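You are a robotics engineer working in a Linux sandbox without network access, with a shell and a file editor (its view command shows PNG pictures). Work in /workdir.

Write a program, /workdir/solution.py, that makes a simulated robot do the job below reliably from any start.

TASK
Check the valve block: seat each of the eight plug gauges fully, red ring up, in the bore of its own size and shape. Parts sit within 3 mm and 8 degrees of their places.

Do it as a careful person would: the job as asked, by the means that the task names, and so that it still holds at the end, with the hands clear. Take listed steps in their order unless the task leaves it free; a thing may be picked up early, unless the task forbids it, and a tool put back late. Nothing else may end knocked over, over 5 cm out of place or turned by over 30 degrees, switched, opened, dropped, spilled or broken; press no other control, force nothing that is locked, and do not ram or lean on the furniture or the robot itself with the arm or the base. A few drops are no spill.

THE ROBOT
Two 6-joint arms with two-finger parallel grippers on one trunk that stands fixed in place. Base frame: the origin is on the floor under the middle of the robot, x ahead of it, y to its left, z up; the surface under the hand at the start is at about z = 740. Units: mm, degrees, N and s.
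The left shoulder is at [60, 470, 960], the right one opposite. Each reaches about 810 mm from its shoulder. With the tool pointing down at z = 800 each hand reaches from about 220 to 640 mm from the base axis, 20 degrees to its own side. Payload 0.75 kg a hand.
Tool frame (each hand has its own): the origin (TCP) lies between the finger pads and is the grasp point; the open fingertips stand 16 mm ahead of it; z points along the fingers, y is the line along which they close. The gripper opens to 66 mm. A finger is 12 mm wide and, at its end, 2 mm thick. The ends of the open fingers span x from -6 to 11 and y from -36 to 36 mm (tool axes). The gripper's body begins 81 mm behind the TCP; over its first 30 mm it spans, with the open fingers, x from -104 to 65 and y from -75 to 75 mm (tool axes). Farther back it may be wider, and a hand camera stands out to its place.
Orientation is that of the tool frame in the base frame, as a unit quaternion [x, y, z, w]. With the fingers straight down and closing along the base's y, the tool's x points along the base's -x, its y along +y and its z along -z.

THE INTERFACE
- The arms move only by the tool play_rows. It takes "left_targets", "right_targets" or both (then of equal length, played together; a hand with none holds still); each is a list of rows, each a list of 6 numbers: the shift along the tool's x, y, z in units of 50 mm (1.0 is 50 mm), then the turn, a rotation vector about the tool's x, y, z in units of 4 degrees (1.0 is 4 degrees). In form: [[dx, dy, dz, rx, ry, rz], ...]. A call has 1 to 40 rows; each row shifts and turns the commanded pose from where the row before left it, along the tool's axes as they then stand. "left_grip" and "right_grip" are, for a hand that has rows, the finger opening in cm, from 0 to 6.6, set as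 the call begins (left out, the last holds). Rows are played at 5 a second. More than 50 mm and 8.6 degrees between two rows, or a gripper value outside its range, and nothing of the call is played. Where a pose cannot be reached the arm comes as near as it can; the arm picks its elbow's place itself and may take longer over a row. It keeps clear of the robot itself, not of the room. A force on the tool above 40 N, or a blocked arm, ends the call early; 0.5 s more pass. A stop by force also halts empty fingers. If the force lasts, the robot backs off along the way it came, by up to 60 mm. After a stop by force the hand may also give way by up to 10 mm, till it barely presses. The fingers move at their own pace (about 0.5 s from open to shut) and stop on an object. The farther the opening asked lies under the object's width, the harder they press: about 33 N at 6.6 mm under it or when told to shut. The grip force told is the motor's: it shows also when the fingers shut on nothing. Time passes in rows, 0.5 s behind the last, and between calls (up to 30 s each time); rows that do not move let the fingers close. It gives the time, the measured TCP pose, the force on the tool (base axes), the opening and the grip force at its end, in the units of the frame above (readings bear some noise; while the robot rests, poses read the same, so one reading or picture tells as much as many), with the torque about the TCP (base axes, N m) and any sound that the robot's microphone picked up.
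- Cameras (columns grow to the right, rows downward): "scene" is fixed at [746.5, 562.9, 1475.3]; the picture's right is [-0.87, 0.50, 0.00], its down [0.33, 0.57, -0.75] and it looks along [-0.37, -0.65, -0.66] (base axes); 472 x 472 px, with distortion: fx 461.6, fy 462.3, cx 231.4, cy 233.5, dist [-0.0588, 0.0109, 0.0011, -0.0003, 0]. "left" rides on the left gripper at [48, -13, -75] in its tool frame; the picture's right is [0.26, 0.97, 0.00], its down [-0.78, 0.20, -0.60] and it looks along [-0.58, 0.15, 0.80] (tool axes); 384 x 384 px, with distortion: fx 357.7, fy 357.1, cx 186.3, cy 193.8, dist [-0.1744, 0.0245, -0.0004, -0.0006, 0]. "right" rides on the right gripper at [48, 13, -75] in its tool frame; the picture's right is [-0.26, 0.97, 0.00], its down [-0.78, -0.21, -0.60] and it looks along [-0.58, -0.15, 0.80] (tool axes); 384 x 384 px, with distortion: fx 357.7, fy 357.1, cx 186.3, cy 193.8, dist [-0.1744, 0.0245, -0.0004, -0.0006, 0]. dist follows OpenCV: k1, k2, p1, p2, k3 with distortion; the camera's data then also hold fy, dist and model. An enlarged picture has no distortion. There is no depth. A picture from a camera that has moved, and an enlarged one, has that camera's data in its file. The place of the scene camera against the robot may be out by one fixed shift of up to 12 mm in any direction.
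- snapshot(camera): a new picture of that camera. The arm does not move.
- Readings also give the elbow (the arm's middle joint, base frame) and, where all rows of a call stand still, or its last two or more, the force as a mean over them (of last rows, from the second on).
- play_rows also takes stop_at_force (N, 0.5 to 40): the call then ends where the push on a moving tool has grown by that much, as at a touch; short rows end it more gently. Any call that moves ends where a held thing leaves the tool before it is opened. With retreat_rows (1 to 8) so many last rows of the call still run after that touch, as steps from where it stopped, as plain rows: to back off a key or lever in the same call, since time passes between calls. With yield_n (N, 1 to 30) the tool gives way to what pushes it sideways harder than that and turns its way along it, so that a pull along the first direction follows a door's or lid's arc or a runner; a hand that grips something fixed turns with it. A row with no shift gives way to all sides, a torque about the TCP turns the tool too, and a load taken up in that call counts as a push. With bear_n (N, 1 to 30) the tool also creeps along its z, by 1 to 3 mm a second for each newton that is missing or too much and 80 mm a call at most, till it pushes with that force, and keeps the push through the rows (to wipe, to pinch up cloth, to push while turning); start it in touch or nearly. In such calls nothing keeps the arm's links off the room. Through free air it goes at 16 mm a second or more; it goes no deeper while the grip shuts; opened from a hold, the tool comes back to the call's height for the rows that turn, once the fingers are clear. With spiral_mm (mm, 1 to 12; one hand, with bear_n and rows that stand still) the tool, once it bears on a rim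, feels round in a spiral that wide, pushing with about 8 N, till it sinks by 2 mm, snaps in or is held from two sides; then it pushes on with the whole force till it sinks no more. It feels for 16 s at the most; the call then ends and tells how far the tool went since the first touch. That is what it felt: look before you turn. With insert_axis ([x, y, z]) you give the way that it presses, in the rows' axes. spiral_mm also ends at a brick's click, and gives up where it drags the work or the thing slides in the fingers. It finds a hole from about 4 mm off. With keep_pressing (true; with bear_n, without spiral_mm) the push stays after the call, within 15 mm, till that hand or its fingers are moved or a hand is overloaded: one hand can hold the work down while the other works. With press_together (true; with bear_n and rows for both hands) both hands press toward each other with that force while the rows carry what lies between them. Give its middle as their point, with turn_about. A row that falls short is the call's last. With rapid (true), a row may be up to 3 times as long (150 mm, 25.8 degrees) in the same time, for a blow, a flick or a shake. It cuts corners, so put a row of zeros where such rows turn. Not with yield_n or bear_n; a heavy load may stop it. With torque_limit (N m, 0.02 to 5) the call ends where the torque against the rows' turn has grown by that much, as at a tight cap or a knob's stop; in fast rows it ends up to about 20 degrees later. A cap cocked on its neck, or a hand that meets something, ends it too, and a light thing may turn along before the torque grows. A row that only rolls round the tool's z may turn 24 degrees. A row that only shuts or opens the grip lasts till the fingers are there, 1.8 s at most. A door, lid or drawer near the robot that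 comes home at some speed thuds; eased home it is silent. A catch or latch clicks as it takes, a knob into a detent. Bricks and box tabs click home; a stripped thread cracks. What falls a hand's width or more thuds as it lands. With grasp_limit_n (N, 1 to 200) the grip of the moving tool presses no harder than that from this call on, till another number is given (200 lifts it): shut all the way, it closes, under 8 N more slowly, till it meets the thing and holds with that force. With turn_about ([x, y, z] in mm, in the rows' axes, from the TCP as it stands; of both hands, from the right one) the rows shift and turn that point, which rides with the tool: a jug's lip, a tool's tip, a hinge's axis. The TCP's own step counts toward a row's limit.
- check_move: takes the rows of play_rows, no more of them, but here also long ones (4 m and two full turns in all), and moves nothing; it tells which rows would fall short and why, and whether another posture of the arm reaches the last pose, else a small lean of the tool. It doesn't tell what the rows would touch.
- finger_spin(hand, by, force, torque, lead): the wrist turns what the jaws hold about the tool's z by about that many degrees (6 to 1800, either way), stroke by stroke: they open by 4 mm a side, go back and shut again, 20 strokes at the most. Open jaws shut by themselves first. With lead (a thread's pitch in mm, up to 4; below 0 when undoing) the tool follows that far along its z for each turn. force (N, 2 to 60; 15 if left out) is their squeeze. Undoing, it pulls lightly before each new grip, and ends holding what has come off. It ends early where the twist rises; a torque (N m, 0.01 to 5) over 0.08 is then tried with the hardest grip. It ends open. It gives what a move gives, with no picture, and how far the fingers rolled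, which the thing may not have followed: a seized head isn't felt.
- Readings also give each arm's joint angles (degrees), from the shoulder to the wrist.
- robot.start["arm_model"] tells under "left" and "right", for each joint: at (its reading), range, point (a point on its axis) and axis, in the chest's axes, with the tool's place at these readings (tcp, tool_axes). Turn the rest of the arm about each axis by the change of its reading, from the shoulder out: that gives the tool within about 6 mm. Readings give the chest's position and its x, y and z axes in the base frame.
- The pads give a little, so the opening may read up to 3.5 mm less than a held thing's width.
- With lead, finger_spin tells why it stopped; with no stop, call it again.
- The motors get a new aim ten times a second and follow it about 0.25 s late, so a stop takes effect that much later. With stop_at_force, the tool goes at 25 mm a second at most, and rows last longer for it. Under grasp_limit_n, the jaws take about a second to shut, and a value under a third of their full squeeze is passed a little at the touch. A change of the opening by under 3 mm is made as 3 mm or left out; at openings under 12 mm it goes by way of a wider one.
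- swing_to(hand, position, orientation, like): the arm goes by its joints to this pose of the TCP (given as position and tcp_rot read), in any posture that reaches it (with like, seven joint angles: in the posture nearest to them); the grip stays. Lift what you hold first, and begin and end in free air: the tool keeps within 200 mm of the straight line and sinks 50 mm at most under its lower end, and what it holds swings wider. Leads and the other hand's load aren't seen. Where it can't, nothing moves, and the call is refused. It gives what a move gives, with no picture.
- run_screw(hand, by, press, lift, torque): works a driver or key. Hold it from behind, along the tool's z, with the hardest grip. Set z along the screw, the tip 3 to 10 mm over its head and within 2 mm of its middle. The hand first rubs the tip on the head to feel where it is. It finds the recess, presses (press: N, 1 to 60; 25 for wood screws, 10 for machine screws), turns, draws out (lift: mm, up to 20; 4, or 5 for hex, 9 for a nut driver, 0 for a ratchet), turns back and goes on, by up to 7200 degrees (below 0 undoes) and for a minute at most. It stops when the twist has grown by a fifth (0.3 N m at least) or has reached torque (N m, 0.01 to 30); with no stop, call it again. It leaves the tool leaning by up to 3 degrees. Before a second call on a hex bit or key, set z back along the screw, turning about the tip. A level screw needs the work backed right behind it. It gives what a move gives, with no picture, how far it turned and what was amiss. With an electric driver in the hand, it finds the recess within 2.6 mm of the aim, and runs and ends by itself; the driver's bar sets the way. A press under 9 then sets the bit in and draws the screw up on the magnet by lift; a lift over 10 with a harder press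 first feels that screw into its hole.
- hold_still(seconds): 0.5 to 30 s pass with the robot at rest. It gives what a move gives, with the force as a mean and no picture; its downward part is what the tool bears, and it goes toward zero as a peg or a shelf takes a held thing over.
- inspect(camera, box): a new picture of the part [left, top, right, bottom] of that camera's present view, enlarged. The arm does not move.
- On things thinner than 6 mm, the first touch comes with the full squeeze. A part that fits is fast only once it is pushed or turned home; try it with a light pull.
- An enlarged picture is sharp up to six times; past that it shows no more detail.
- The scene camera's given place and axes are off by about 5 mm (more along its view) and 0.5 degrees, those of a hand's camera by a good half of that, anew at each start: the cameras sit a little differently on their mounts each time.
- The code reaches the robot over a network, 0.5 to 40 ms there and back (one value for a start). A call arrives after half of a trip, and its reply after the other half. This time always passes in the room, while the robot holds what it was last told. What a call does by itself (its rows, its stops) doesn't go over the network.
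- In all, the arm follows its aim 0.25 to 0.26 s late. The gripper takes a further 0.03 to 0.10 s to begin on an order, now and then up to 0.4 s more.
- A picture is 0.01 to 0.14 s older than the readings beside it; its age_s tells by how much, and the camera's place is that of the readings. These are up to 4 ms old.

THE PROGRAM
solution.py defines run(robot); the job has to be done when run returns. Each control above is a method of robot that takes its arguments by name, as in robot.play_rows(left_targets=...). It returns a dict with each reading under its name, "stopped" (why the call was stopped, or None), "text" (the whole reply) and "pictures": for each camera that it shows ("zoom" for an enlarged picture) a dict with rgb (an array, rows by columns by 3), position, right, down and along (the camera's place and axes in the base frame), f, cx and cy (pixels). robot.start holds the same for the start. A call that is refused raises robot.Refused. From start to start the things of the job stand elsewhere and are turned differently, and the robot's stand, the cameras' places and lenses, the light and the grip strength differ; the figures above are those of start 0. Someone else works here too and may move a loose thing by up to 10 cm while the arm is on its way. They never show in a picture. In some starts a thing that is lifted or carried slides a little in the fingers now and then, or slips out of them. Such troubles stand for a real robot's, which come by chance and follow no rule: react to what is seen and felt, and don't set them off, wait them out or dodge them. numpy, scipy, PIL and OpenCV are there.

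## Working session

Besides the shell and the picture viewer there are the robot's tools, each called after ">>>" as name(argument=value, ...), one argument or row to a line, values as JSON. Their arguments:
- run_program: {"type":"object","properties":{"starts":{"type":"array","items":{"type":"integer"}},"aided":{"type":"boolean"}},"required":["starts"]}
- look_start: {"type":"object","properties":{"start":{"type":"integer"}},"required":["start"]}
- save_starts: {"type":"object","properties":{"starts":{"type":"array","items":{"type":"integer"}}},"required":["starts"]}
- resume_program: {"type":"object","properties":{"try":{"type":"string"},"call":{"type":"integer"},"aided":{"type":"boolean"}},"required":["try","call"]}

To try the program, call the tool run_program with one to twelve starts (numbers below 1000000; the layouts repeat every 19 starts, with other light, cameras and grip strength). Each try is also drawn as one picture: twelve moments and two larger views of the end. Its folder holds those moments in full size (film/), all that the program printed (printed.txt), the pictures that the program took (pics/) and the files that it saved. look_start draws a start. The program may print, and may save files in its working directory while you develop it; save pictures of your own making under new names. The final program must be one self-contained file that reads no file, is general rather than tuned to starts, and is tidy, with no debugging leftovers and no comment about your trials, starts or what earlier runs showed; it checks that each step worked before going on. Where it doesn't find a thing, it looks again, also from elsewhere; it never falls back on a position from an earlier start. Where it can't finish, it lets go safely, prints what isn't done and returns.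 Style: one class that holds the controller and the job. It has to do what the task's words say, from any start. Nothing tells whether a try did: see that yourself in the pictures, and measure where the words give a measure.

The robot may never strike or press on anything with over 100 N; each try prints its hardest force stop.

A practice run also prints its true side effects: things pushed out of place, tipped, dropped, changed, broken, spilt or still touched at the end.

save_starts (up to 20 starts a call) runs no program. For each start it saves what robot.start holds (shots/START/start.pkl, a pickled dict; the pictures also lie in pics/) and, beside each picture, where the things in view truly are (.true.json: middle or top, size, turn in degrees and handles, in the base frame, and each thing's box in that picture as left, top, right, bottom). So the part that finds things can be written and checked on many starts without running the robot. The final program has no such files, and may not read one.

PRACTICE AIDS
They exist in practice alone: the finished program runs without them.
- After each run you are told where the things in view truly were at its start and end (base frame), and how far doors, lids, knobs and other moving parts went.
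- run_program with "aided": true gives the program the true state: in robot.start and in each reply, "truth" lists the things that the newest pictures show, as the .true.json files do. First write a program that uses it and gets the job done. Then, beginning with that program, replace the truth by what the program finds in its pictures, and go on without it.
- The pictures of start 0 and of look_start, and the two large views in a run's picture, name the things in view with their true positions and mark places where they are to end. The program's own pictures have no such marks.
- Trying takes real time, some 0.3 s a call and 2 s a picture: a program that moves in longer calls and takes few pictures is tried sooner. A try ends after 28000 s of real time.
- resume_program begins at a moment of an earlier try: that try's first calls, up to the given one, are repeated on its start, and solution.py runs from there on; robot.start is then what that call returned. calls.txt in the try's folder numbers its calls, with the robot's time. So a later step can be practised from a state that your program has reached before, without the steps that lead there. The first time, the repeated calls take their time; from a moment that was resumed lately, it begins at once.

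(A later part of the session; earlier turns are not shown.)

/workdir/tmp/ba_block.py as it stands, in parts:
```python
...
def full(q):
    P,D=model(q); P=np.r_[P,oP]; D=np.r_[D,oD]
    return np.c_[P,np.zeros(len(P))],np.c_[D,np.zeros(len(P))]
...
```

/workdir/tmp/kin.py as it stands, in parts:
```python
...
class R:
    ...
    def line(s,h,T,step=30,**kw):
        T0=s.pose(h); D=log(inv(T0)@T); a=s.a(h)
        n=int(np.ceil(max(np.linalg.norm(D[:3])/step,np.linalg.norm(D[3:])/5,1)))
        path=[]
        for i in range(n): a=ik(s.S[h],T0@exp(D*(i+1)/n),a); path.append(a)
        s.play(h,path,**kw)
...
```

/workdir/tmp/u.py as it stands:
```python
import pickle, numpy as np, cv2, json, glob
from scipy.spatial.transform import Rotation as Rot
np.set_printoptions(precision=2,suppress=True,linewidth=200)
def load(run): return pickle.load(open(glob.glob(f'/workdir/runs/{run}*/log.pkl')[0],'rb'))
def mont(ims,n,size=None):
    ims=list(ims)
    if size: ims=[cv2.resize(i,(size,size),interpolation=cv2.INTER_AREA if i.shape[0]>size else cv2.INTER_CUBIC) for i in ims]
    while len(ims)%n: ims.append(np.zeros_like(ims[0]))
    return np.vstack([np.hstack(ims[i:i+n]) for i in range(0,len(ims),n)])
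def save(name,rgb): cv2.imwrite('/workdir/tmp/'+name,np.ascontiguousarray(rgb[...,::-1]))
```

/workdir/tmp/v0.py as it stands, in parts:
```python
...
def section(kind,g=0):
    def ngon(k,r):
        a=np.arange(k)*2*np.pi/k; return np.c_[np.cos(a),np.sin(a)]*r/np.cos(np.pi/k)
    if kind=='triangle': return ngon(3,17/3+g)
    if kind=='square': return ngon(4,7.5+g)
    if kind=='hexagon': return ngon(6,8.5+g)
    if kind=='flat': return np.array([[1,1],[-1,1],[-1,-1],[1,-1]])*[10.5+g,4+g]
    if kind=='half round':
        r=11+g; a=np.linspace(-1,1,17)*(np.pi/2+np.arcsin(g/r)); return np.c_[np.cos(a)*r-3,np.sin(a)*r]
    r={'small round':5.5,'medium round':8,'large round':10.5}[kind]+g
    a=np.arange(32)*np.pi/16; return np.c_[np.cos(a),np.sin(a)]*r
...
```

View /workdir/tmp/z.png

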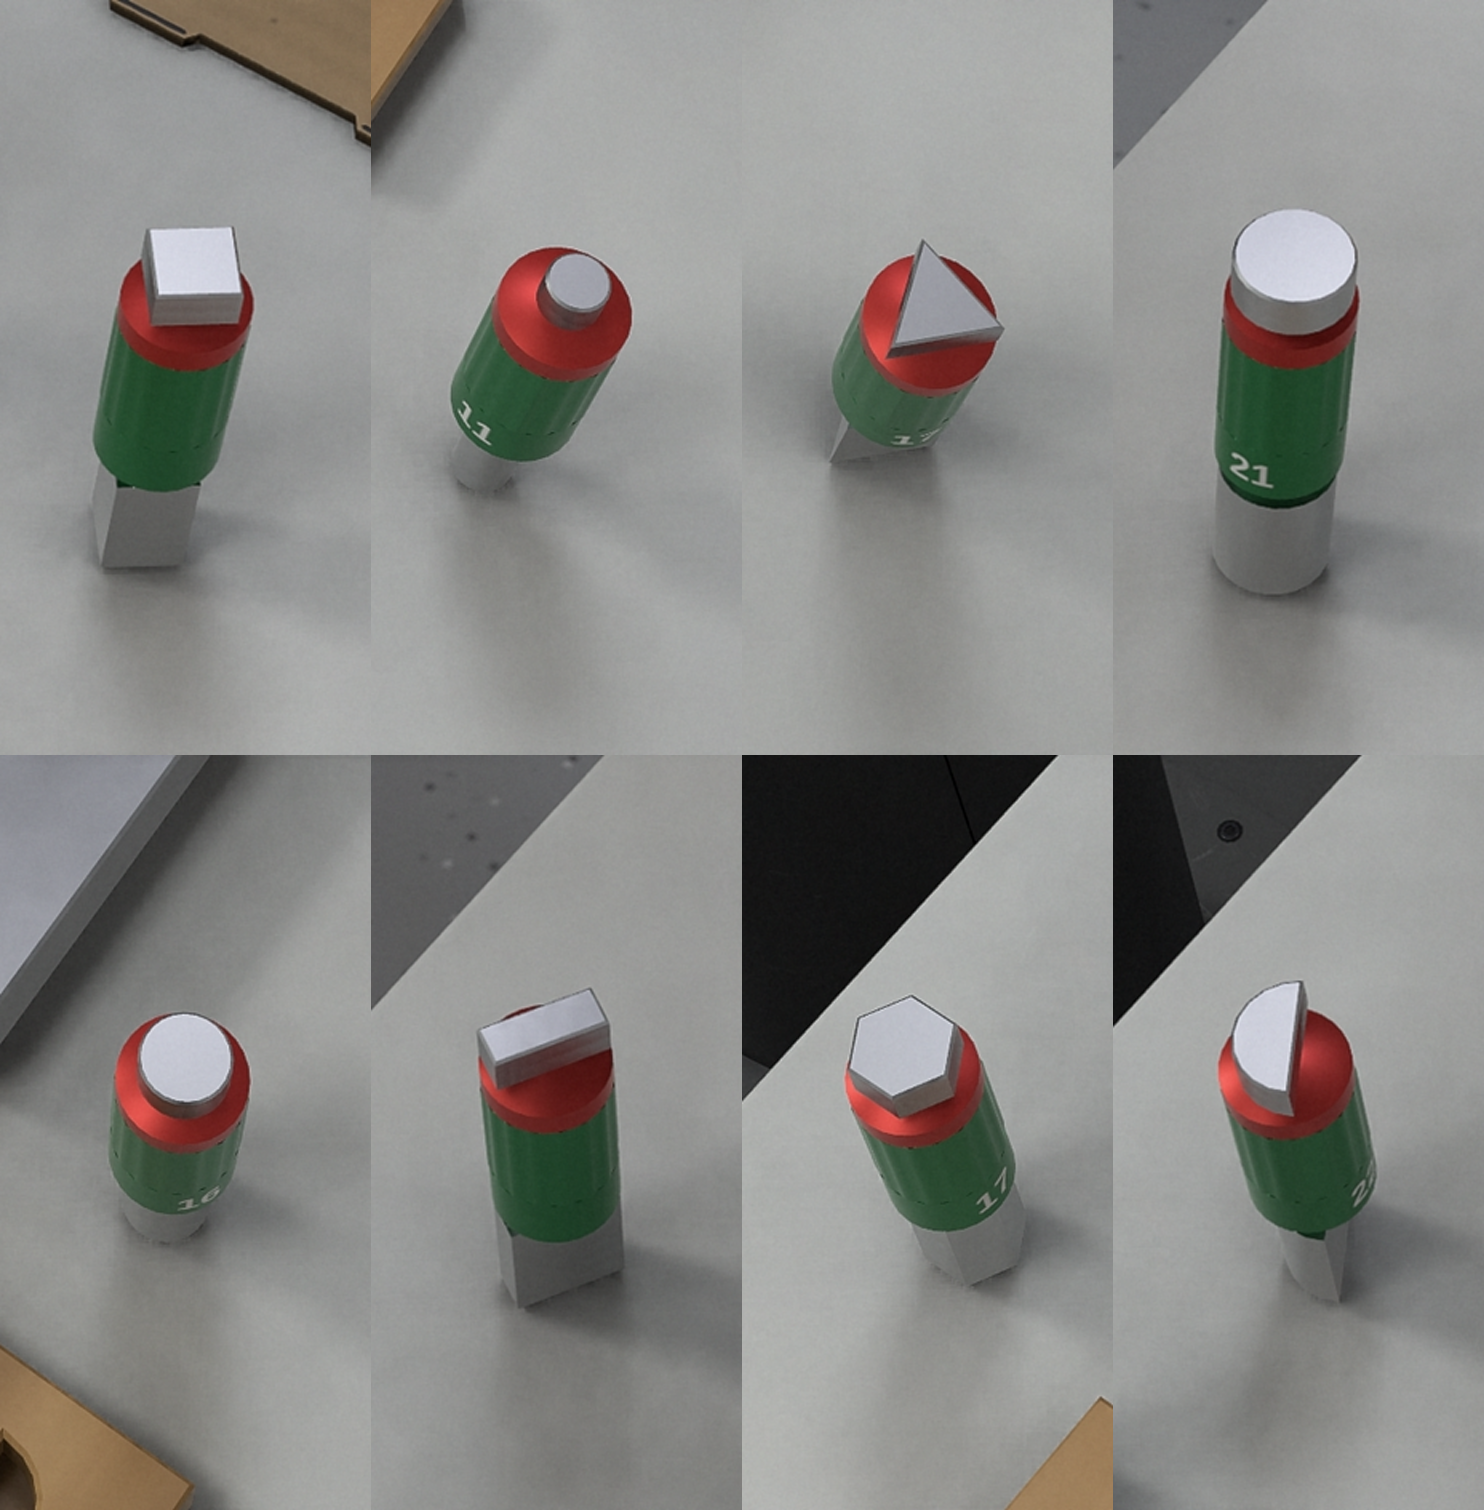

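```bash
mkdir -p /workdir/src; cd /workdir/src; cat > a_geom.py <<'EOF'
import numpy as np
import cv2
from types import SimpleNamespace as Record
from scipy.optimize import linear_sum_assignment
from scipy.spatial.transform import Rotation

# Poses are 4 x 4 matrices; lengths are in mm and angles in degrees.
UP = np.array([0.0, 0.0, 1.0])


def frame(R=np.eye(3), p=(0, 0, 0)):
    T = np.eye(4)
    T[:3, :3], T[:3, 3] = R, p
    return T


def inv(T):
    return frame(T[:3, :3].T, -T[:3, :3].T @ T[:3, 3])


def apply(T, points):
    return np.asarray(points, float) @ T[:3, :3].T + T[:3, 3]


def exp(v):
    """The pose of a shift and a rotation vector."""
    return frame(cv2.Rodrigues(np.radians(np.array(v[3:], float)))[0], v[:3])


def log(T):
    return np.r_[T[:3, 3], Rotation.from_matrix(T[:3, :3]).as_rotvec(degrees=True)]


def shift(x, y, z):
    return frame(p=(x, y, z))


def rz(angle):
    c, s = np.cos(np.radians(angle)), np.sin(np.radians(angle))
    return np.array([[c, -s, 0], [s, c, 0], [0, 0, 1]])


def ry(angle):
    c, s = np.cos(np.radians(angle)), np.sin(np.radians(angle))
    return np.array([[c, 0, s], [0, 1, 0], [-s, 0, c]])


def wrap(angle, period=360):
    return (angle + period / 2) % period - period / 2


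def unit(v):
    return v / (np.linalg.norm(v, axis=-1, keepdims=True) + 1e-12)


def heading(v):
    return np.degrees(np.arctan2(v[1], v[0]))


def between(a, b):
    return np.degrees(np.arccos(np.clip(unit(a) @ unit(b), -1, 1)))


def pointing(azimuth, lean):
    """Tool axes with the fingers down, leaning towards the azimuth; the camera is behind."""
    return rz(azimuth) @ ry(180 - lean)


EOF
cat > b_model.py <<'EOF'
# ---------------------------------------------------------------- shapes

STEEL, RED, GREEN, DARK = 0, 1, -1, 2
# Each gauge: the turn after which its section repeats (0: round), and its bore in the block's top.
BORES = {
    "triangle": (120, (23, 69, 40)), "half round": (360, (23, 23, 145)),
    "medium round": (0, (23, -23, 0)), "square": (90, (23, -69, -15)),
    "large round": (0, (-23, 69, 0)), "flat": (180, (-23, 23, -35)),
    "small round": (0, (-23, -23, 0)), "hexagon": (60, (-23, -69, 20)),
}
DIM = dict(rh=11.3, rr=11.3, zb=28., zr=66., zt=71., ze=74., top=82., go=24., rc=3.5, ch=.5, grow=0., mouth=1.25, cham=1.0)


def polygon(corners, inradius):
    turn = np.arange(corners) * 2 * np.pi / corners
    return np.c_[np.cos(turn), np.sin(turn)] * inradius / np.cos(np.pi / corners)


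def rectangle(x0, x1, y0, y1):
    return np.array([[x1, y1], [x0, y1], [x0, y0], [x1, y0]], float)


def section(kind, grow=0.0):
    """The outline of a gauge's end, grown all round."""
    if kind == "flat":
        return rectangle(-10.5 - grow, 10.5 + grow, -4 - grow, 4 + grow)
    if kind == "half round":
        turn = np.linspace(-1, 1, 17) * (np.pi / 2 + np.arcsin(grow / (11 + grow)))
        return np.c_[np.cos(turn), np.sin(turn)] * (11 + grow) - [3, 0]
    corners, inradius = {"triangle": (3, 17 / 3), "square": (4, 7.5), "hexagon": (6, 8.5), "small round": (32, 5.5),
                         "medium round": (32, 8), "large round": (32, 10.5)}[kind]
    return polygon(corners, inradius + grow)


def level(outline, z):
    return np.c_[outline, np.full(len(outline), z)]


def along_edges(a, b, step):
    """Points spread along the edges from a to b, their directions and the edge of each."""
    count = np.maximum(1, np.round(np.linalg.norm(b - a, axis=1) / step)).astype(int)
    edge = np.repeat(np.arange(len(a)), count)
    part = np.concatenate([(np.arange(n) + 0.5) / n for n in count])
    return a[edge] + (b - a)[edge] * part[:, None], unit(b - a)[edge], edge


def solid(paint, *levels):
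    """A convex body lofted through rising outlines, with its face planes and its edge points."""
    rings = np.array([level(*ring) for ring in levels])
    ahead = np.roll(rings, -1, 1)
    sides = unit(np.cross((ahead - rings)[:-1], rings[1:] - rings[:-1]))
    cap = np.tile(UP, (1, rings.shape[1], 1))
    bands = np.concatenate([-cap, sides, cap])
    a, b, face, other = (np.concatenate(pair).reshape(-1, 3) for pair in (
        (rings, rings[:-1]), (ahead, rings[1:]), (bands[:-1], sides), (bands[1:], np.roll(sides, 1, 1))))
    points, directions, edge = along_edges(a, b, 1.8)
    normals = np.vstack([sides.reshape(-1, 3), -UP, UP])
    offsets = (normals * np.vstack([rings[:-1].reshape(-1, 3), rings[0, 0], rings[-1, 0]])).sum(1)
    middle = rings.mean((0, 1))
    return Record(paint=paint, normals=normals, offsets=offsets, points=points, directions=directions,
                  faces=np.stack([face[edge], other[edge]]), middle=middle,
                  radius=np.linalg.norm(rings - middle, axis=2).max())


def gauge_solids(kind):
    """A gauge about its axis, from the tip of its long end up; with no kind, its handle alone."""
    d = Record(**DIM)
    parts = [solid(GREEN, (polygon(32, d.rh-3), d.go), (polygon(32, d.rh), d.zb), (polygon(32, d.rh), d.zr)),
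             solid(RED, (polygon(32, d.rr), d.zr), (polygon(32, d.rr), d.zt), (polygon(32, d.rc), d.ze))]
    if kind:
        parts += [solid(STEEL, (section(kind, d.grow), d.ze), (section(kind, d.grow), d.top - d.ch), (section(kind, d.grow - d.ch), d.top)),
                  solid(STEEL, (section(kind, d.grow - d.ch), 0), (section(kind, d.grow), d.ch), (section(kind, d.grow), d.go))]
    return parts


GAUGE = {kind: gauge_solids(kind) for kind in [None, *BORES]}


def first_hit(bodies, rays):
    """Depth and paint of what each ray from the camera meets first among (solid, pose) pairs."""
    depth, paint = np.full(len(rays), np.inf), np.full(len(rays), STEEL)
    way = unit(rays)
    for body, pose in bodies:
        near = np.flatnonzero(np.linalg.norm(np.cross(way, apply(pose, body.middle)), axis=1) < body.radius)
        normals = body.normals @ pose[:3, :3].T
        slope = rays[near] @ normals.T
        reach = (body.offsets + normals @ pose[:3, 3]) / np.where(slope == 0, 1e-9, slope)
        enter, leave = np.where(slope < 0, reach, 0).max(1), np.where(slope < 0, np.inf, reach).min(1)
        hit = (enter < leave) & (enter < depth[near])
        depth[near[hit]], paint[near[hit]] = enter[hit], body.paint
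    return depth, paint


def solid_edges(solids, pose):
    """Points and directions on the outlines and creases that face the camera."""
    eye, points, directions = inv(pose)[:3, 3], [], []
    for body in solids:
        front = ((eye - body.points) * body.faces).sum(2) > 0
        sharp = (body.faces[0] * body.faces[1]).sum(1) < 0.9
        keep = (front[0] != front[1]) | (front[0] & sharp)
        points.append(body.points[keep])
        directions.append(body.directions[keep])
    return np.vstack(points), np.vstack(directions)


EOF
cat > c_vision.py <<'EOF'
# ---------------------------------------------------------------- pictures

def prepare(picture):
    """An undistorted picture as brightness and tint (red above zero, green below), with its lens."""
    rgb = picture["rgb"].astype(np.float32)
    tint = rgb[..., 0] - 2 * rgb[..., 1] + rgb[..., 2]
    return Record(rgb=rgb, f=picture["f"], centre=np.array([picture["cx"], picture["cy"]]),
                  grey=cv2.GaussianBlur(rgb.mean(2), (0, 0), 0.8), tint=cv2.GaussianBlur(tint, (0, 0), 1.0))


def project(view, points):
    return points[..., :2] / np.maximum(points[..., 2:], 1) * view.f + view.centre


def sample(image, pixels):
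    grid = pixels.reshape(len(pixels), -1, 2).astype(np.float32)
    values = cv2.remap(image, grid, None, cv2.INTER_LINEAR, borderMode=cv2.BORDER_CONSTANT, borderValue=(np.nan,) * 3)
    return values.reshape(pixels.shape[:-1] + image.shape[2:])


def visible_edges(points, directions, pose, bodies, margin):
    """The edge points that no body hides, their normals in the picture and the change of tint across them."""
    seen = apply(pose, points)
    keep = (seen[:, 2] > 15) & (first_hit(bodies, seen / seen[:, 2:])[0] > seen[:, 2] - 0.3)
    points, seen, way = points[keep], seen[keep], directions[keep] @ pose[:3, :3].T
    rays = seen / seen[:, 2:]
    tangent = unit(way[:, :2] - rays[:, :2] * way[:, 2:])
    normal = np.c_[-tangent[:, 1], tangent[:, 0], np.zeros(len(rays))]
    across = np.array([-0.25, 0.25, -margin, margin])[:, None, None] * normal / seen[:, 2:]
    depth, paint = (a.reshape(4, -1) for a in first_hit(bodies, (rays + across).reshape(-1, 3)))
    keep = ~((paint == DARK) & (depth < seen[:, 2] - 1)).any(0)
    tint = np.where(paint == DARK, 0, paint)
    keep &= (tint[0] != tint[1]) | (tint[0] == 0)
    return Record(points=points[keep], seen=seen[keep], normal=normal[keep, :2], change=np.sign(tint[1] - tint[0])[keep],
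                  tangent=tangent[keep])


def find_edges(view, edges, reach):
    """For each edge point, the offset in mm of the likeliest step in the picture; nan where there is none."""
    scale = view.f / edges.seen[:, 2]
    pitch = np.maximum(0.5, reach * scale / 16)
    steps = np.arange(-18, 19)
    pixels = project(view, edges.seen)[:, None] + edges.normal[:, None] * (steps * pitch[:, None])[..., None]
    spread = edges.tangent[:, None] * (0.4 * scale)[:, None, None]
    grey, tint = (sum(sample(image, pixels + k * spread) for k in (-1, 0, 1)) / 3 for image in (view.grey, view.tint))
    inside = ~np.isnan(grey).any(1)
    coloured = (edges.change != 0)[:, None]
    profile = np.nan_to_num(np.where(coloured, tint * edges.change[:, None] / 3, grey))
    slope = profile[:, 3:] - profile[:, :-3]
    slope = np.where(coloured, slope, np.abs(slope))
    offset = (steps[1:-2] + 0.5) * (pitch / scale)[:, None]
    peak = (slope[:, 1:-1] >= slope[:, 2:]) & (slope[:, 1:-1] > slope[:, :-2]) & (slope[:, 1:-1] > 2.5)
    merit = peak * np.sqrt(np.abs(slope[:, 1:-1])) * np.exp(-(offset[:, 1:-1] / reach) ** 2)
    row, best = np.arange(len(scale)), merit.argmax(1) + 1
    a, b, c = (slope[row, best + k] for k in (-1, 0, 1))
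    found = offset[row, best] + 0.5 * (a - c) / np.minimum(a - 2 * b + c, -1e-6) * pitch / scale
    return np.where(inside & (merit.max(1) > 0) & (np.abs(found) < 1.5 * reach), found, np.nan), inside


def fit(views, shape, pose, others, spread, reaches):
    """Refine the pose of a shape before the camera until its edges lie on those in the views.

    The shape is a list of solids, or edge points with their directions; others are the bodies
    that may hide it, and spread is how far the given pose may be off (shifts, then turns).
    """
    start, prior = pose, np.diag(1 / np.square(np.array(spread, float)))
    for reach in reaches:
        if isinstance(shape, list):
            edges = visible_edges(*solid_edges(shape, pose), pose, others + [(body, pose) for body in shape], 1 + reach / 2)
        else:
            edges = visible_edges(*shape, pose, others, 1.5 + reach / 2)
        if len(edges.points) < 10:
            return Record(pose=pose, information=np.zeros((6, 6)), matched=0, share=0.0, coloured=0.0)
        found, inside = np.full(len(edges.points), np.nan), np.zeros(len(edges.points), bool)
        for view in sorted(views, key=lambda view: view.f):
            offsets, within = find_edges(view, edges, reach)
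            found[within], inside = offsets[within], inside | within
        gradient = np.c_[edges.normal, -(edges.normal * edges.seen[:, :2]).sum(1) / edges.seen[:, 2]] @ pose[:3, :3]
        jacobian = np.c_[gradient, np.radians(np.cross(edges.points, gradient))]
        usable, offsets = ~np.isnan(found), np.nan_to_num(found)
        trust = usable * np.where(edges.change != 0, 1.0, 0.5) / 0.3 ** 2
        drift, step = -log(inv(pose) @ start), np.zeros(6)
        for _ in range(5):
            weight = trust / (1 + ((offsets - jacobian @ step) / (0.35 * reach)) ** 2)
            information = jacobian.T @ (jacobian * weight[:, None])
            step = np.linalg.solve(information + prior, jacobian.T @ (weight * offsets) - prior @ drift)
        pose = pose @ exp(step)
    match = usable * np.exp(-((offsets - jacobian @ step) / 0.3) ** 2)
    tinted = inside & (edges.change != 0)
    return Record(pose=pose, information=information, matched=match.sum(), share=match.sum() / max(1, inside.sum()),
                  coloured=match[tinted].sum() / max(1, tinted.sum()), edges=edges, res=np.where(usable,offsets - jacobian @ step,np.nan), jac=jacobian)


def likely_ends(view, pose, others):
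    """For each kind, the turn about the axis at which its short end best explains what shows of the red top."""
    red = GAUGE[None][1]
    grid = np.mgrid[-11:11.1:0.6, -11:11.1:0.6].reshape(2, -1).T
    radius = np.linalg.norm(grid, axis=1)
    points = np.c_[grid, np.interp(radius, [DIM['rc'], DIM['rr']], [DIM['ze'], DIM['zt']])][radius < DIM['rr'] - 0.5]
    seen = apply(pose, points)
    rgb = sample(view.rgb, project(view, seen))
    keep = (first_hit(others + [(red, pose)], seen / seen[:, 2:])[0] > seen[:, 2] - 0.5) & ~np.isnan(rgb[:, 0])
    points, rgb = points[keep], rgb[keep]
    redness = np.clip((rgb[:, 0] - rgb[:, 1:].max(1)) / (rgb[:, 0] + 10) * 8 - 2, -1, 1)
    rays = inv(pose)[:3, 3] - points
    rise = np.linspace(DIM['ze'], DIM['top'], 7)[:, None] - points[:, 2]
    passes = points[:, :2] + rays[:, :2] * (rise / rays[:, 2])[..., None]
    radius, angle = np.linalg.norm(passes, axis=2), np.round(np.degrees(np.arctan2(passes[..., 1], passes[..., 0]))).astype(int)
    ways = np.array([rz(a)[:2, 0] for a in range(360)])
    result = {}
    for kind, (period, _) in BORES.items():
        end = GAUGE[kind][2]
        walls = np.abs(end.normals[:, 2]) < 0.1
        extent = 1 / (ways @ end.normals[walls, :2].T / end.offsets[walls]).max(1)
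        turns = np.arange(0, max(period, 1), 3)
        hidden = (radius < extent[(angle - turns[:, None, None]) % 360]).any(1)
        score = (1 - 2 * hidden) @ redness / max(1, len(redness))
        result[kind] = (score.max(), turns[score.argmax()])
    return result


EOF
cat > ../tmp/dev.py <<'EOF'
import sys; sys.path.insert(0,'/workdir/tmp')
from u import *
for f in ('a_geom','b_model','c_vision'): exec(open(f'/workdir/src/{f}.py').read())
def campose(p):
    R=np.array([p['right'],p['down'],p['along']]).T; u,_,v=np.linalg.svd(R); return frame(u@v,p['position'])
def overlay(view,fits,s=2):
    im=cv2.resize(np.clip(view.rgb,0,255).astype(np.uint8),None,fx=s,fy=s,interpolation=cv2.INTER_CUBIC)
    for f in fits:
        if not hasattr(f,'edges'): continue
        for u,r in zip(project(view,apply(f.pose,f.edges.points)),f.res):
            col=(255,0,255) if np.isnan(r) else (255,255,0) if abs(r)<.25 else (0,160,255)
            if np.abs(u).max()<3000: cv2.circle(im,tuple(np.round(((u+.5)*s-.5)*16).astype(int).tolist()),18,col,-1,shift=4,lineType=cv2.LINE_AA)
    return im
EOF
cd ../tmp; cat > g1.py <<'EOF'
from dev import *
import time
def blob(view):
    m=(view.tint>25).astype(np.uint8); n,lab,st,ce=cv2.connectedComponentsWithStats(m)
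    return [(ce[i],st[i]) for i in range(1,n) if st[i,4]>150]
cases=[]
for run in ('005_start7','005_start15','005_start11'):
    L=load(run); truth={t['name']:t for t in L[0][1]['truth']}
    for e in L[1:]:
        if 'plug' not in e[0]: continue
        p=e[1]['pictures']['zoom']; v=prepare(p); t=truth[e[0]]; kind=e[0][:-11]
        T=inv(campose(p))@shift(*t['centre'][:2],740)
        c=project(v,apply(T,[0,0,47])); m=(v.tint<-20).astype(np.uint8); n,lab,st,ce=cv2.connectedComponentsWithStats(m)
        ok=[i for i in range(1,n) if st[i,4]>500]
        if not ok: print('none',run,kind); continue
        i=min(ok,key=lambda i:np.linalg.norm(ce[i]-c)); z=apply(T,[0,0,47])[2]
        c0=project(v,apply(T,[0,0,40]))
        T=shift(*((ce[i]-c0)*z/v.f),0)@T
        t0=time.time()
        f=fit([v],GAUGE[None],T,[],[10,10,3,.5,.5,.01],(6,4,2,1))
        ends=likely_ends(v,f.pose,[]); order=sorted(ends,key=lambda k:-ends[k][0])
        g=fit([v],GAUGE[kind],f.pose@frame(rz(ends[kind][1])),[],[10,10,10,1,1,10],(2,1,.6,.5))
        yaw=heading((campose(p)@g.pose)[:3,0]); per=BORES[kind][0] or 1e-9
        print(run[-2:],kind.ljust(13),order[0]==kind,'%.2f %.2f'%(ends[order[0]][0],ends[order[1]][0]),order[1].ljust(13),'yawerr %.1f'%wrap(yaw-t['yaw'],per),'share %.2f %.2f'%(g.share,g.coloured),'%.2fs'%(time.time()-t0))
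        cases.append((p,kind,g.pose)); 
        if run=='005_start7': cases[-1]+=(overlay(v,[g],2)[220:800,300:650],)
save('z.png',mont([c[3] for c in cases if len(c)>3],4))
pickle.dump([c[:3] for c in cases],open('cases.pkl','wb'))
EOF
python3 g1.py
```

```text
t7 square        True 0.94 0.86 medium round  yawerr 44.8 share 0.73 0.83 0.05s
t7 small round   True 0.81 0.57 flat          yawerr -0.0 share 0.73 0.80 0.04s
t7 triangle      True 0.85 0.64 small round   yawerr -29.8 share 0.75 0.76 0.04s
t7 large round   True 0.98 0.79 half round    yawerr -0.0 share 0.71 0.86 0.04s
t7 medium round  True 0.84 0.76 square        yawerr -0.0 share 0.70 0.75 0.04s
t7 flat          False 0.79 0.75 flat          yawerr 0.1 share 0.73 0.80 0.03s
t7 hexagon       True 0.92 0.89 square        yawerr 29.7 share 0.68 0.80 0.03s
t7 half round    True 0.85 0.57 flat          yawerr 90.1 share 0.70 0.77 0.03s
15 square        True 0.90 0.82 hexagon       yawerr -44.4 share 0.74 0.84 0.04s
15 small round   True 0.86 0.63 flat          yawerr 0.0 share 0.75 0.78 0.04s
15 triangle      True 0.82 0.73 flat          yawerr -29.8 share 0.72 0.83 0.04s
15 large round   True 0.97 0.81 half round    yawerr -0.0 share 0.72 0.83 0.03s
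15 medium round  True 0.95 0.88 square        yawerr -0.0 share 0.72 0.82 0.04s
15 flat          True 0.88 0.88 half round    yawerr -0.2 share 0.74 0.82 0.03s
15 hexagon       True 0.95 0.89 square        yawerr -29.7 share 0.74 0.83 0.03s
15 half round    True 0.89 0.68 flat          yawerr 90.3 share 0.74 0.80 0.03s
11 square        True 0.92 0.84 half round    yawerr -44.7 share 0.70 0.82 0.04s
11 small round   True 0.92 0.68 flat          yawerr 0.0 share 0.72 0.83 0.04s
11 triangle      True 0.91 0.75 flat          yawerr -29.8 share 0.72 0.81 0.03s
11 large round   True 0.96 0.82 half round    yawerr -0.0 share 0.70 0.78 0.03s
11 medium round  True 0.94 0.87 square        yawerr -0.0 share 0.72 0.83 0.03s
11 flat          True 0.87 0.79 half round    yawerr 1.2 share 0.69 0.72 0.04s
11 hexagon       True 0.97 0.90 half round    yawerr 29.7 share 0.67 0.76 0.03s
11 half round    True 0.95 0.75 medium round  yawerr 89.0 share 0.69 0.83 0.03s
```

View /workdir/tmp/z.png

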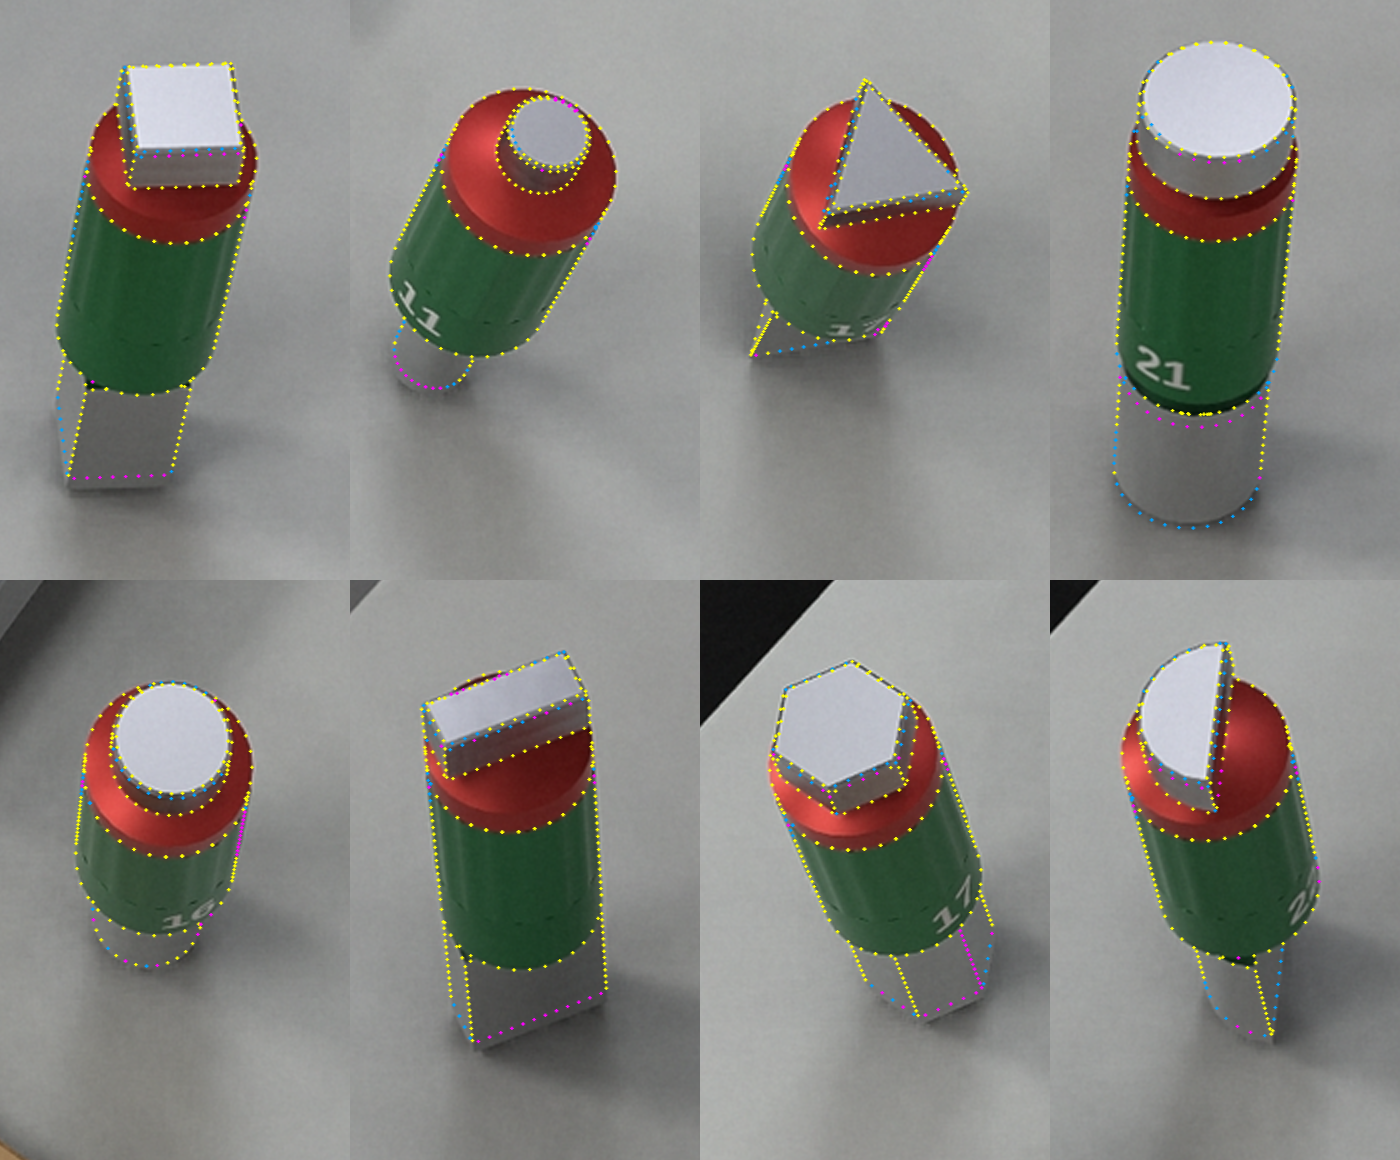

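```bash
cd /workdir/tmp; cat > f1.py <<'EOF'
from dev import *
from scipy.optimize import minimize
def toolpose(r,h): return frame(Rotation.from_quat(r[h+'_tcp_rot']).as_matrix(),r[h+'_position'])
def fingers(gap,P,paint=STEEL,L=40):
    x0,x1,s0,s1,si,so,t,dy=P
    out=[]
    for sg in (1,-1):
        lv=[]
        for d in (L,0):
            a,b=sorted([sg*(gap/2+dy+si*d),sg*(gap/2+dy+t+so*d)])
            lv.append((rectangle(x0-s0*d,x1+s1*d,a,b),16-d))
        s=solid(paint,*lv); k=s.points[:,2]>16-L+2
        s.points,s.directions,s.faces=s.points[k],s.directions[k],s.faces[:,k]
        out.append(s)
    return out
def undist(p,f=314):
    K=np.array([[p['f'],0,p['cx']],[0,p['fy'],p['cy']],[0,0,1]]); K2=np.array([[f,0,p['cx']],[0,f,p['cy']],[0,0,1]])
    q=dict(p); q['rgb']=cv2.undistort(p['rgb'],K,np.array(p['dist']),None,K2); q['f']=f; return q
if __name__=='__main__':
    L=load('007_start15'); P=[-3,8,.28,.28,.083,.43,2,0]
    ims=[]
    for i in (1,2,3,4):
        p=L[i][1]['pictures']['zoom']; r=L[i][2]; v=prepare(p); X=inv(campose(p))@toolpose(r,'left')
        F=fingers(r['left_finger_gap'],P)
        f=fit([v],F,X,[],[5,5,5,.3,.3,.3],(6,4,3,2,1,.7)); print(log(inv(X)@f.pose),f.share)
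        v.rgb=255*(v.rgb/255)**.6; ims.append(overlay(v,[f]))
    save('z.png',mont(ims,2))
EOF
python3 f1.py
```

```text
[ 3.48 -5.3  -7.93 -0.25 -0.07  0.38] 0.5284051764179483
[-4.82  1.42 13.19 -0.22 -0.14  0.23] 0.2724890421422212
[-1.58 -2.41  2.64 -0.33  0.22  0.3 ] 0.3089795411201475
[-6.84 -0.88 14.89 -0.3  -0.03  0.36] 0.26271556265695567
```

View /workdir/tmp/z.png

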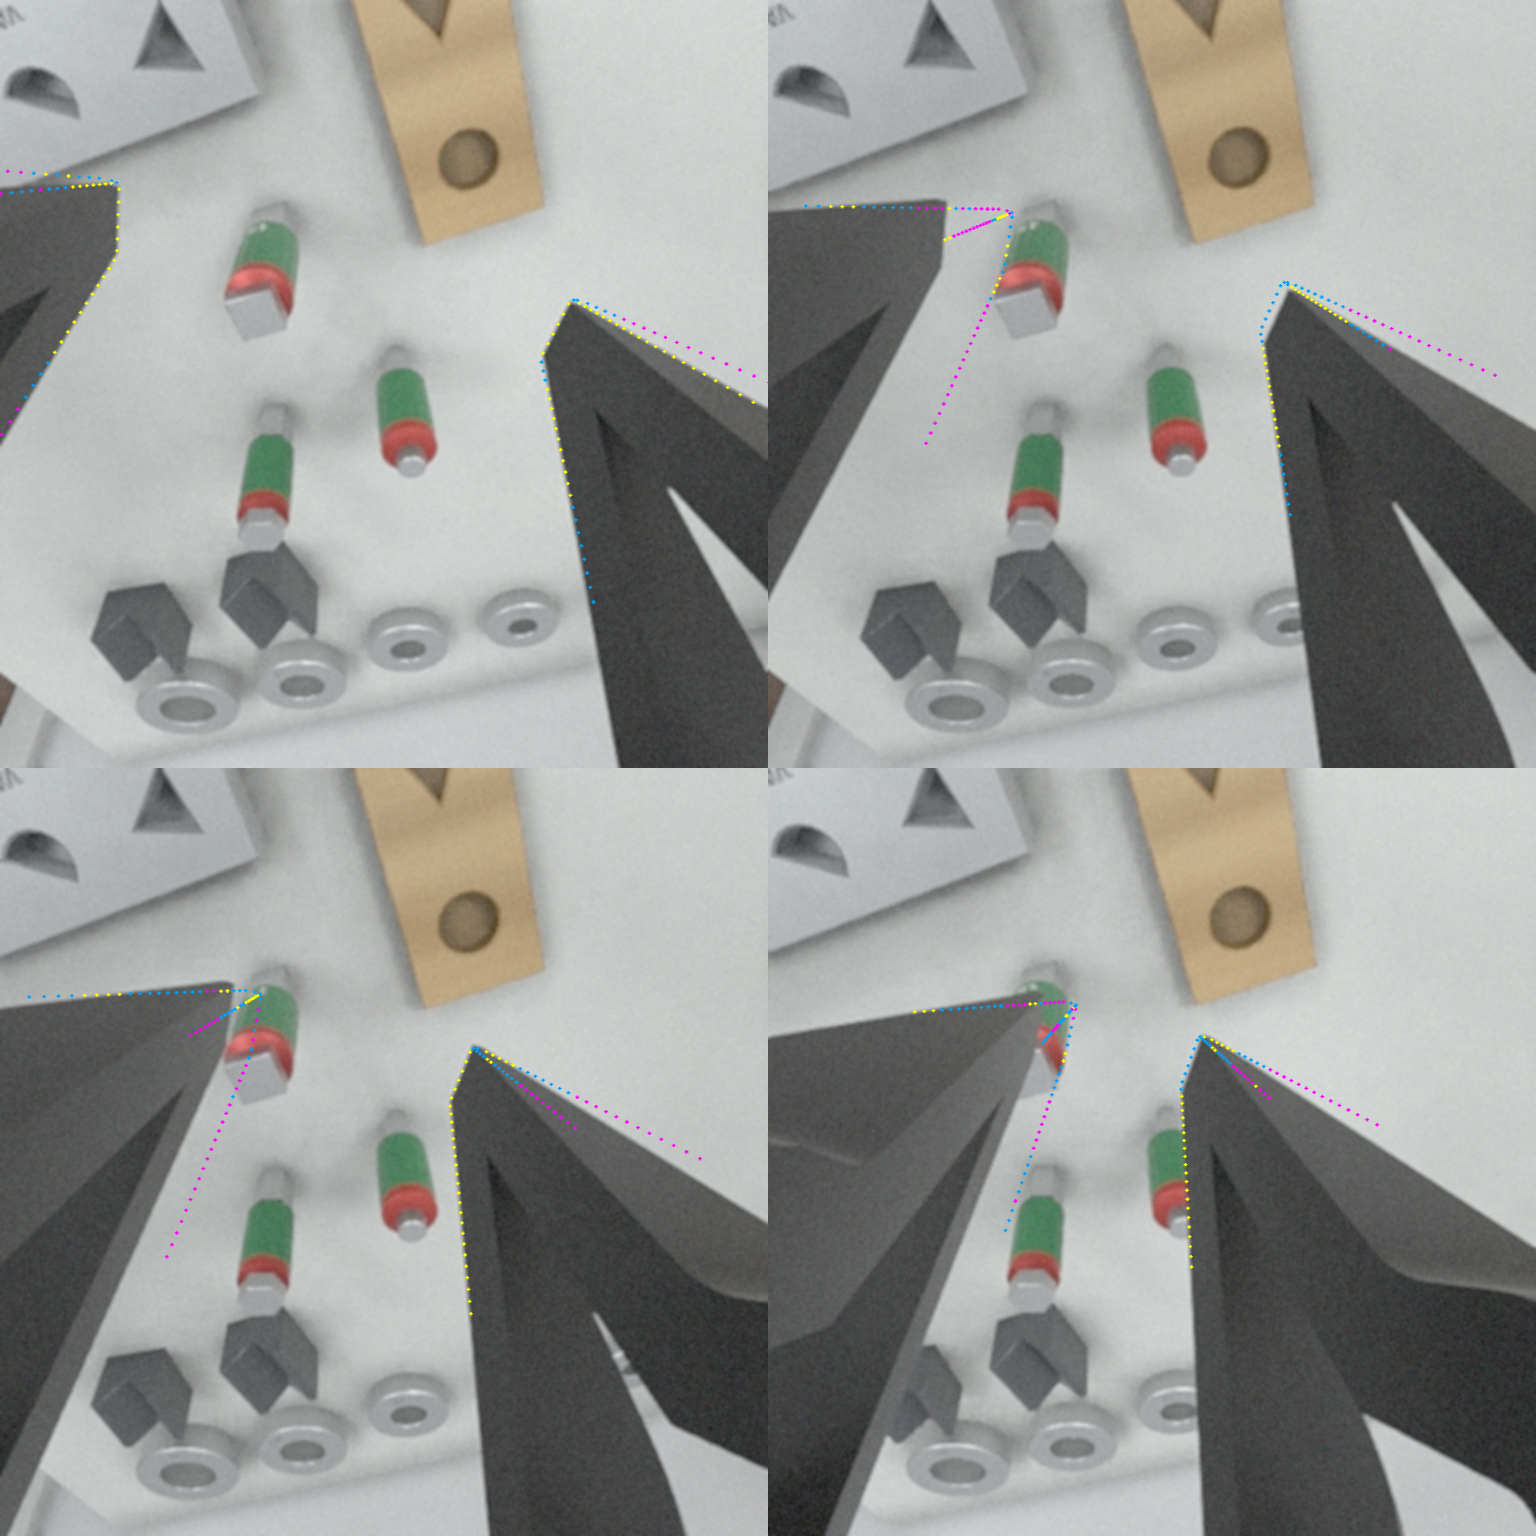

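```bash
cd /workdir/tmp; cat > f2.py <<'EOF'
from f1 import *
from scipy.optimize import least_squares
L=load('007_start15'); p=L[1][1]['pictures']['zoom']; r=L[1][2]; v=prepare(p); X=inv(campose(p))@toolpose(r,'left')
print('cam in tool',inv(X)[:3,3], [L[i][2]['left_finger_gap'] for i in range(1,7)])
obs=[(65.9,-1,0,118,184),(65.9,-1,1,117,255),(65.9,1,0,573,302),(65.9,1,1,543,355),(50,-1,0,178,201),(50,-1,1,173,266),(50,1,0,522,290),(50,1,1,497,345),(35,-1,0,234,217),(35,1,0,474,279),(35,1,1,450,335),(23,1,0,437,269),(23,1,1,413,325)]
def res(x):
    return np.concatenate([project(v,apply(X,np.array([x[3]*k-x[3]/2,s*(g/2+x[4]),16])+x[:3]))-(np.array([a,b])/2-.25) for g,s,k,a,b in obs])
s=least_squares(res,[0,0,0,11,0]); print(s.x,np.abs(s.fun).max())
ims=[]
for n in range(19):
    st=pickle.load(open(f'../shots/{n}/start.pkl','rb'))
    for h in('left','right'):
        p=st['pictures'][h]; X=inv(campose(p))@toolpose(st,h)
        if n<4: print(n,h,inv(X)[:3,3],inv(X)[:3,2],p['f'],p['cx'],p['cy'])
        if n<10:
            v=prepare(undist(p)); im=(255*(v.rgb/255)**.6).astype(np.uint8).copy()
            for sg in(-1,1):
                a,b=project(v,apply(X,[[-3,sg*33,16],[8,sg*33,16]])); cv2.line(im,tuple(a.astype(int).tolist()),tuple(b.astype(int).tolist()),(255,0,0),1)
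            ims.append(im[50:230])
save('z.png',mont(ims,4))
EOF
python3 f2.py
```

```text
cam in tool [ 47.24 -12.67 -75.61] [65.9, 49.9, 35.0, 23.0, 12.0, 0.0]
[  6.11  -5.07  -8.57 -10.04   0.02] 2.103254520944162
0 left [ 49.   -12.58 -75.29] [-0.58  0.15  0.8 ] 357.7 186.3 193.8
0 right [ 49.52  12.6  -74.72] [-0.58 -0.15  0.8 ] 357.7 186.3 193.8
1 left [ 48.83 -12.28 -75.38] [-0.58  0.15  0.8 ] 357.7 186.3 193.8
1 right [ 49.32  13.49 -74.64] [-0.58 -0.15  0.8 ] 357.7 186.3 193.8
2 left [ 48.9  -13.18 -75.34] [-0.58  0.15  0.8 ] 357.7 186.3 193.8
2 right [ 49.37  12.2  -74.37] [-0.58 -0.15  0.8 ] 357.7 186.3 193.8
3 left [ 48.88 -12.78 -75.39] [-0.58  0.15  0.8 ] 357.7 186.3 193.8
3 right [ 49.25  13.2  -74.43] [-0.58 -0.15  0.8 ] 357.7 186.3 193.8
```

View /workdir/tmp/z.png

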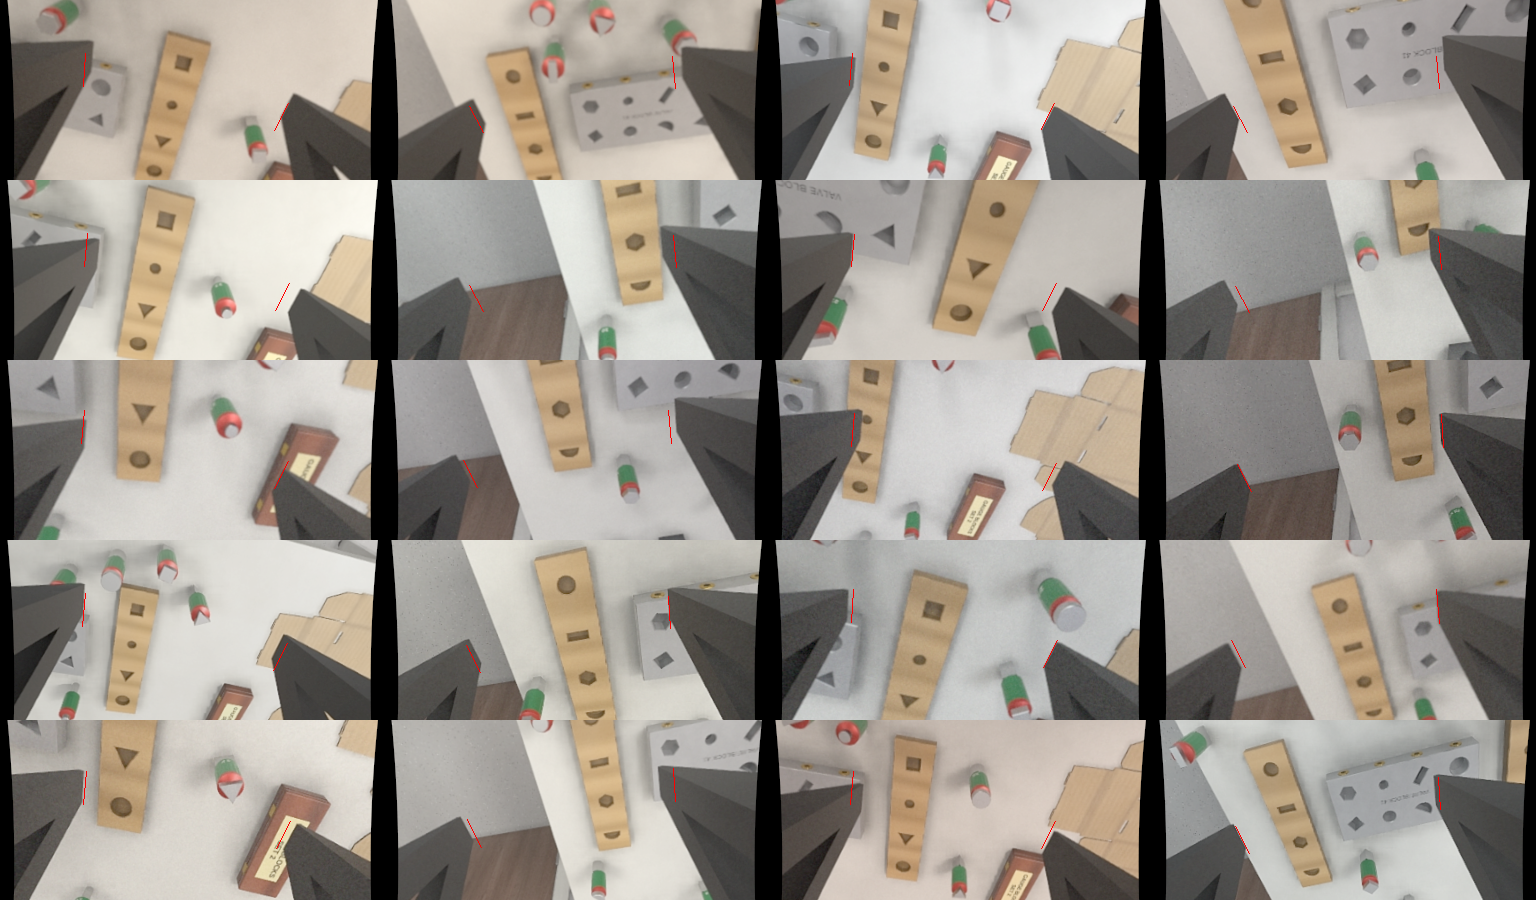

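```bash
cd /workdir/tmp; cat > f3.py <<'EOF'
from f1 import *
from scipy.optimize import minimize
L=load('007_start15'); V=[]
for i in (1,2,3,4):
    p=L[i][1]['pictures']['zoom']; r=L[i][2]; V.append((prepare(p),r['left_finger_gap']))
X=inv(campose(p))@toolpose(r,'left')
def cost(x,show=False):
    P=[-5+0,x[3]-5,x[4],x[5],x[6],x[7],x[8],x[9]]; T=X@shift(*x[:3]); c=0; n=0; ims=[]
    for v,g in V:
        F=fingers(g,P,L=35); e=visible_edges(*solid_edges(F,T),T,[(b,T) for b in F],1)
        o,ins=find_edges(v,e,R); c+=np.nan_to_num(np.exp(-(o/(R/2))**2))[ins].sum(); n+=ins.sum()
        if show:
            w=Record(**vars(v)); w.rgb=255*(v.rgb/255)**.6; ims.append(overlay(w,[Record(edges=e,pose=T,res=o)]))
    if show: save('z.png',mont(ims,2,600))
    return -c/n
x=np.array([6.11,-5.07,-8.57,10,.28,.28,.083,.43,1,0]); sc=np.array([.3,.3,.3,.3,.03,.03,.02,.03,.5,.2])
for R in (3,1.5,.8):
    s=minimize(lambda y:cost(x+y*sc),np.zeros(10),method='Powell',options=dict(xtol=.05,ftol=1e-3,maxiter=6)); x=x+s.x*sc; print(R,s.fun,np.round(x,3).tolist())
cost(x,True)
EOF
python3 f3.py
```

```text
3 -0.8585524539877621 [6.047, -5.587, -7.932, 10.008, 0.291, 0.199, 0.077, 0.458, 1.866, 0.084]
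1.5 -0.8754696276755063 [6.161, -5.578, -7.946, 10.015, 0.326, 0.199, 0.087, 0.435, 2.071, 0.031]
0.8 -0.8283922960851436 [6.257, -5.514, -7.591, 9.938, 0.359, 0.189, 0.099, 0.461, 1.69, 0.054]
```

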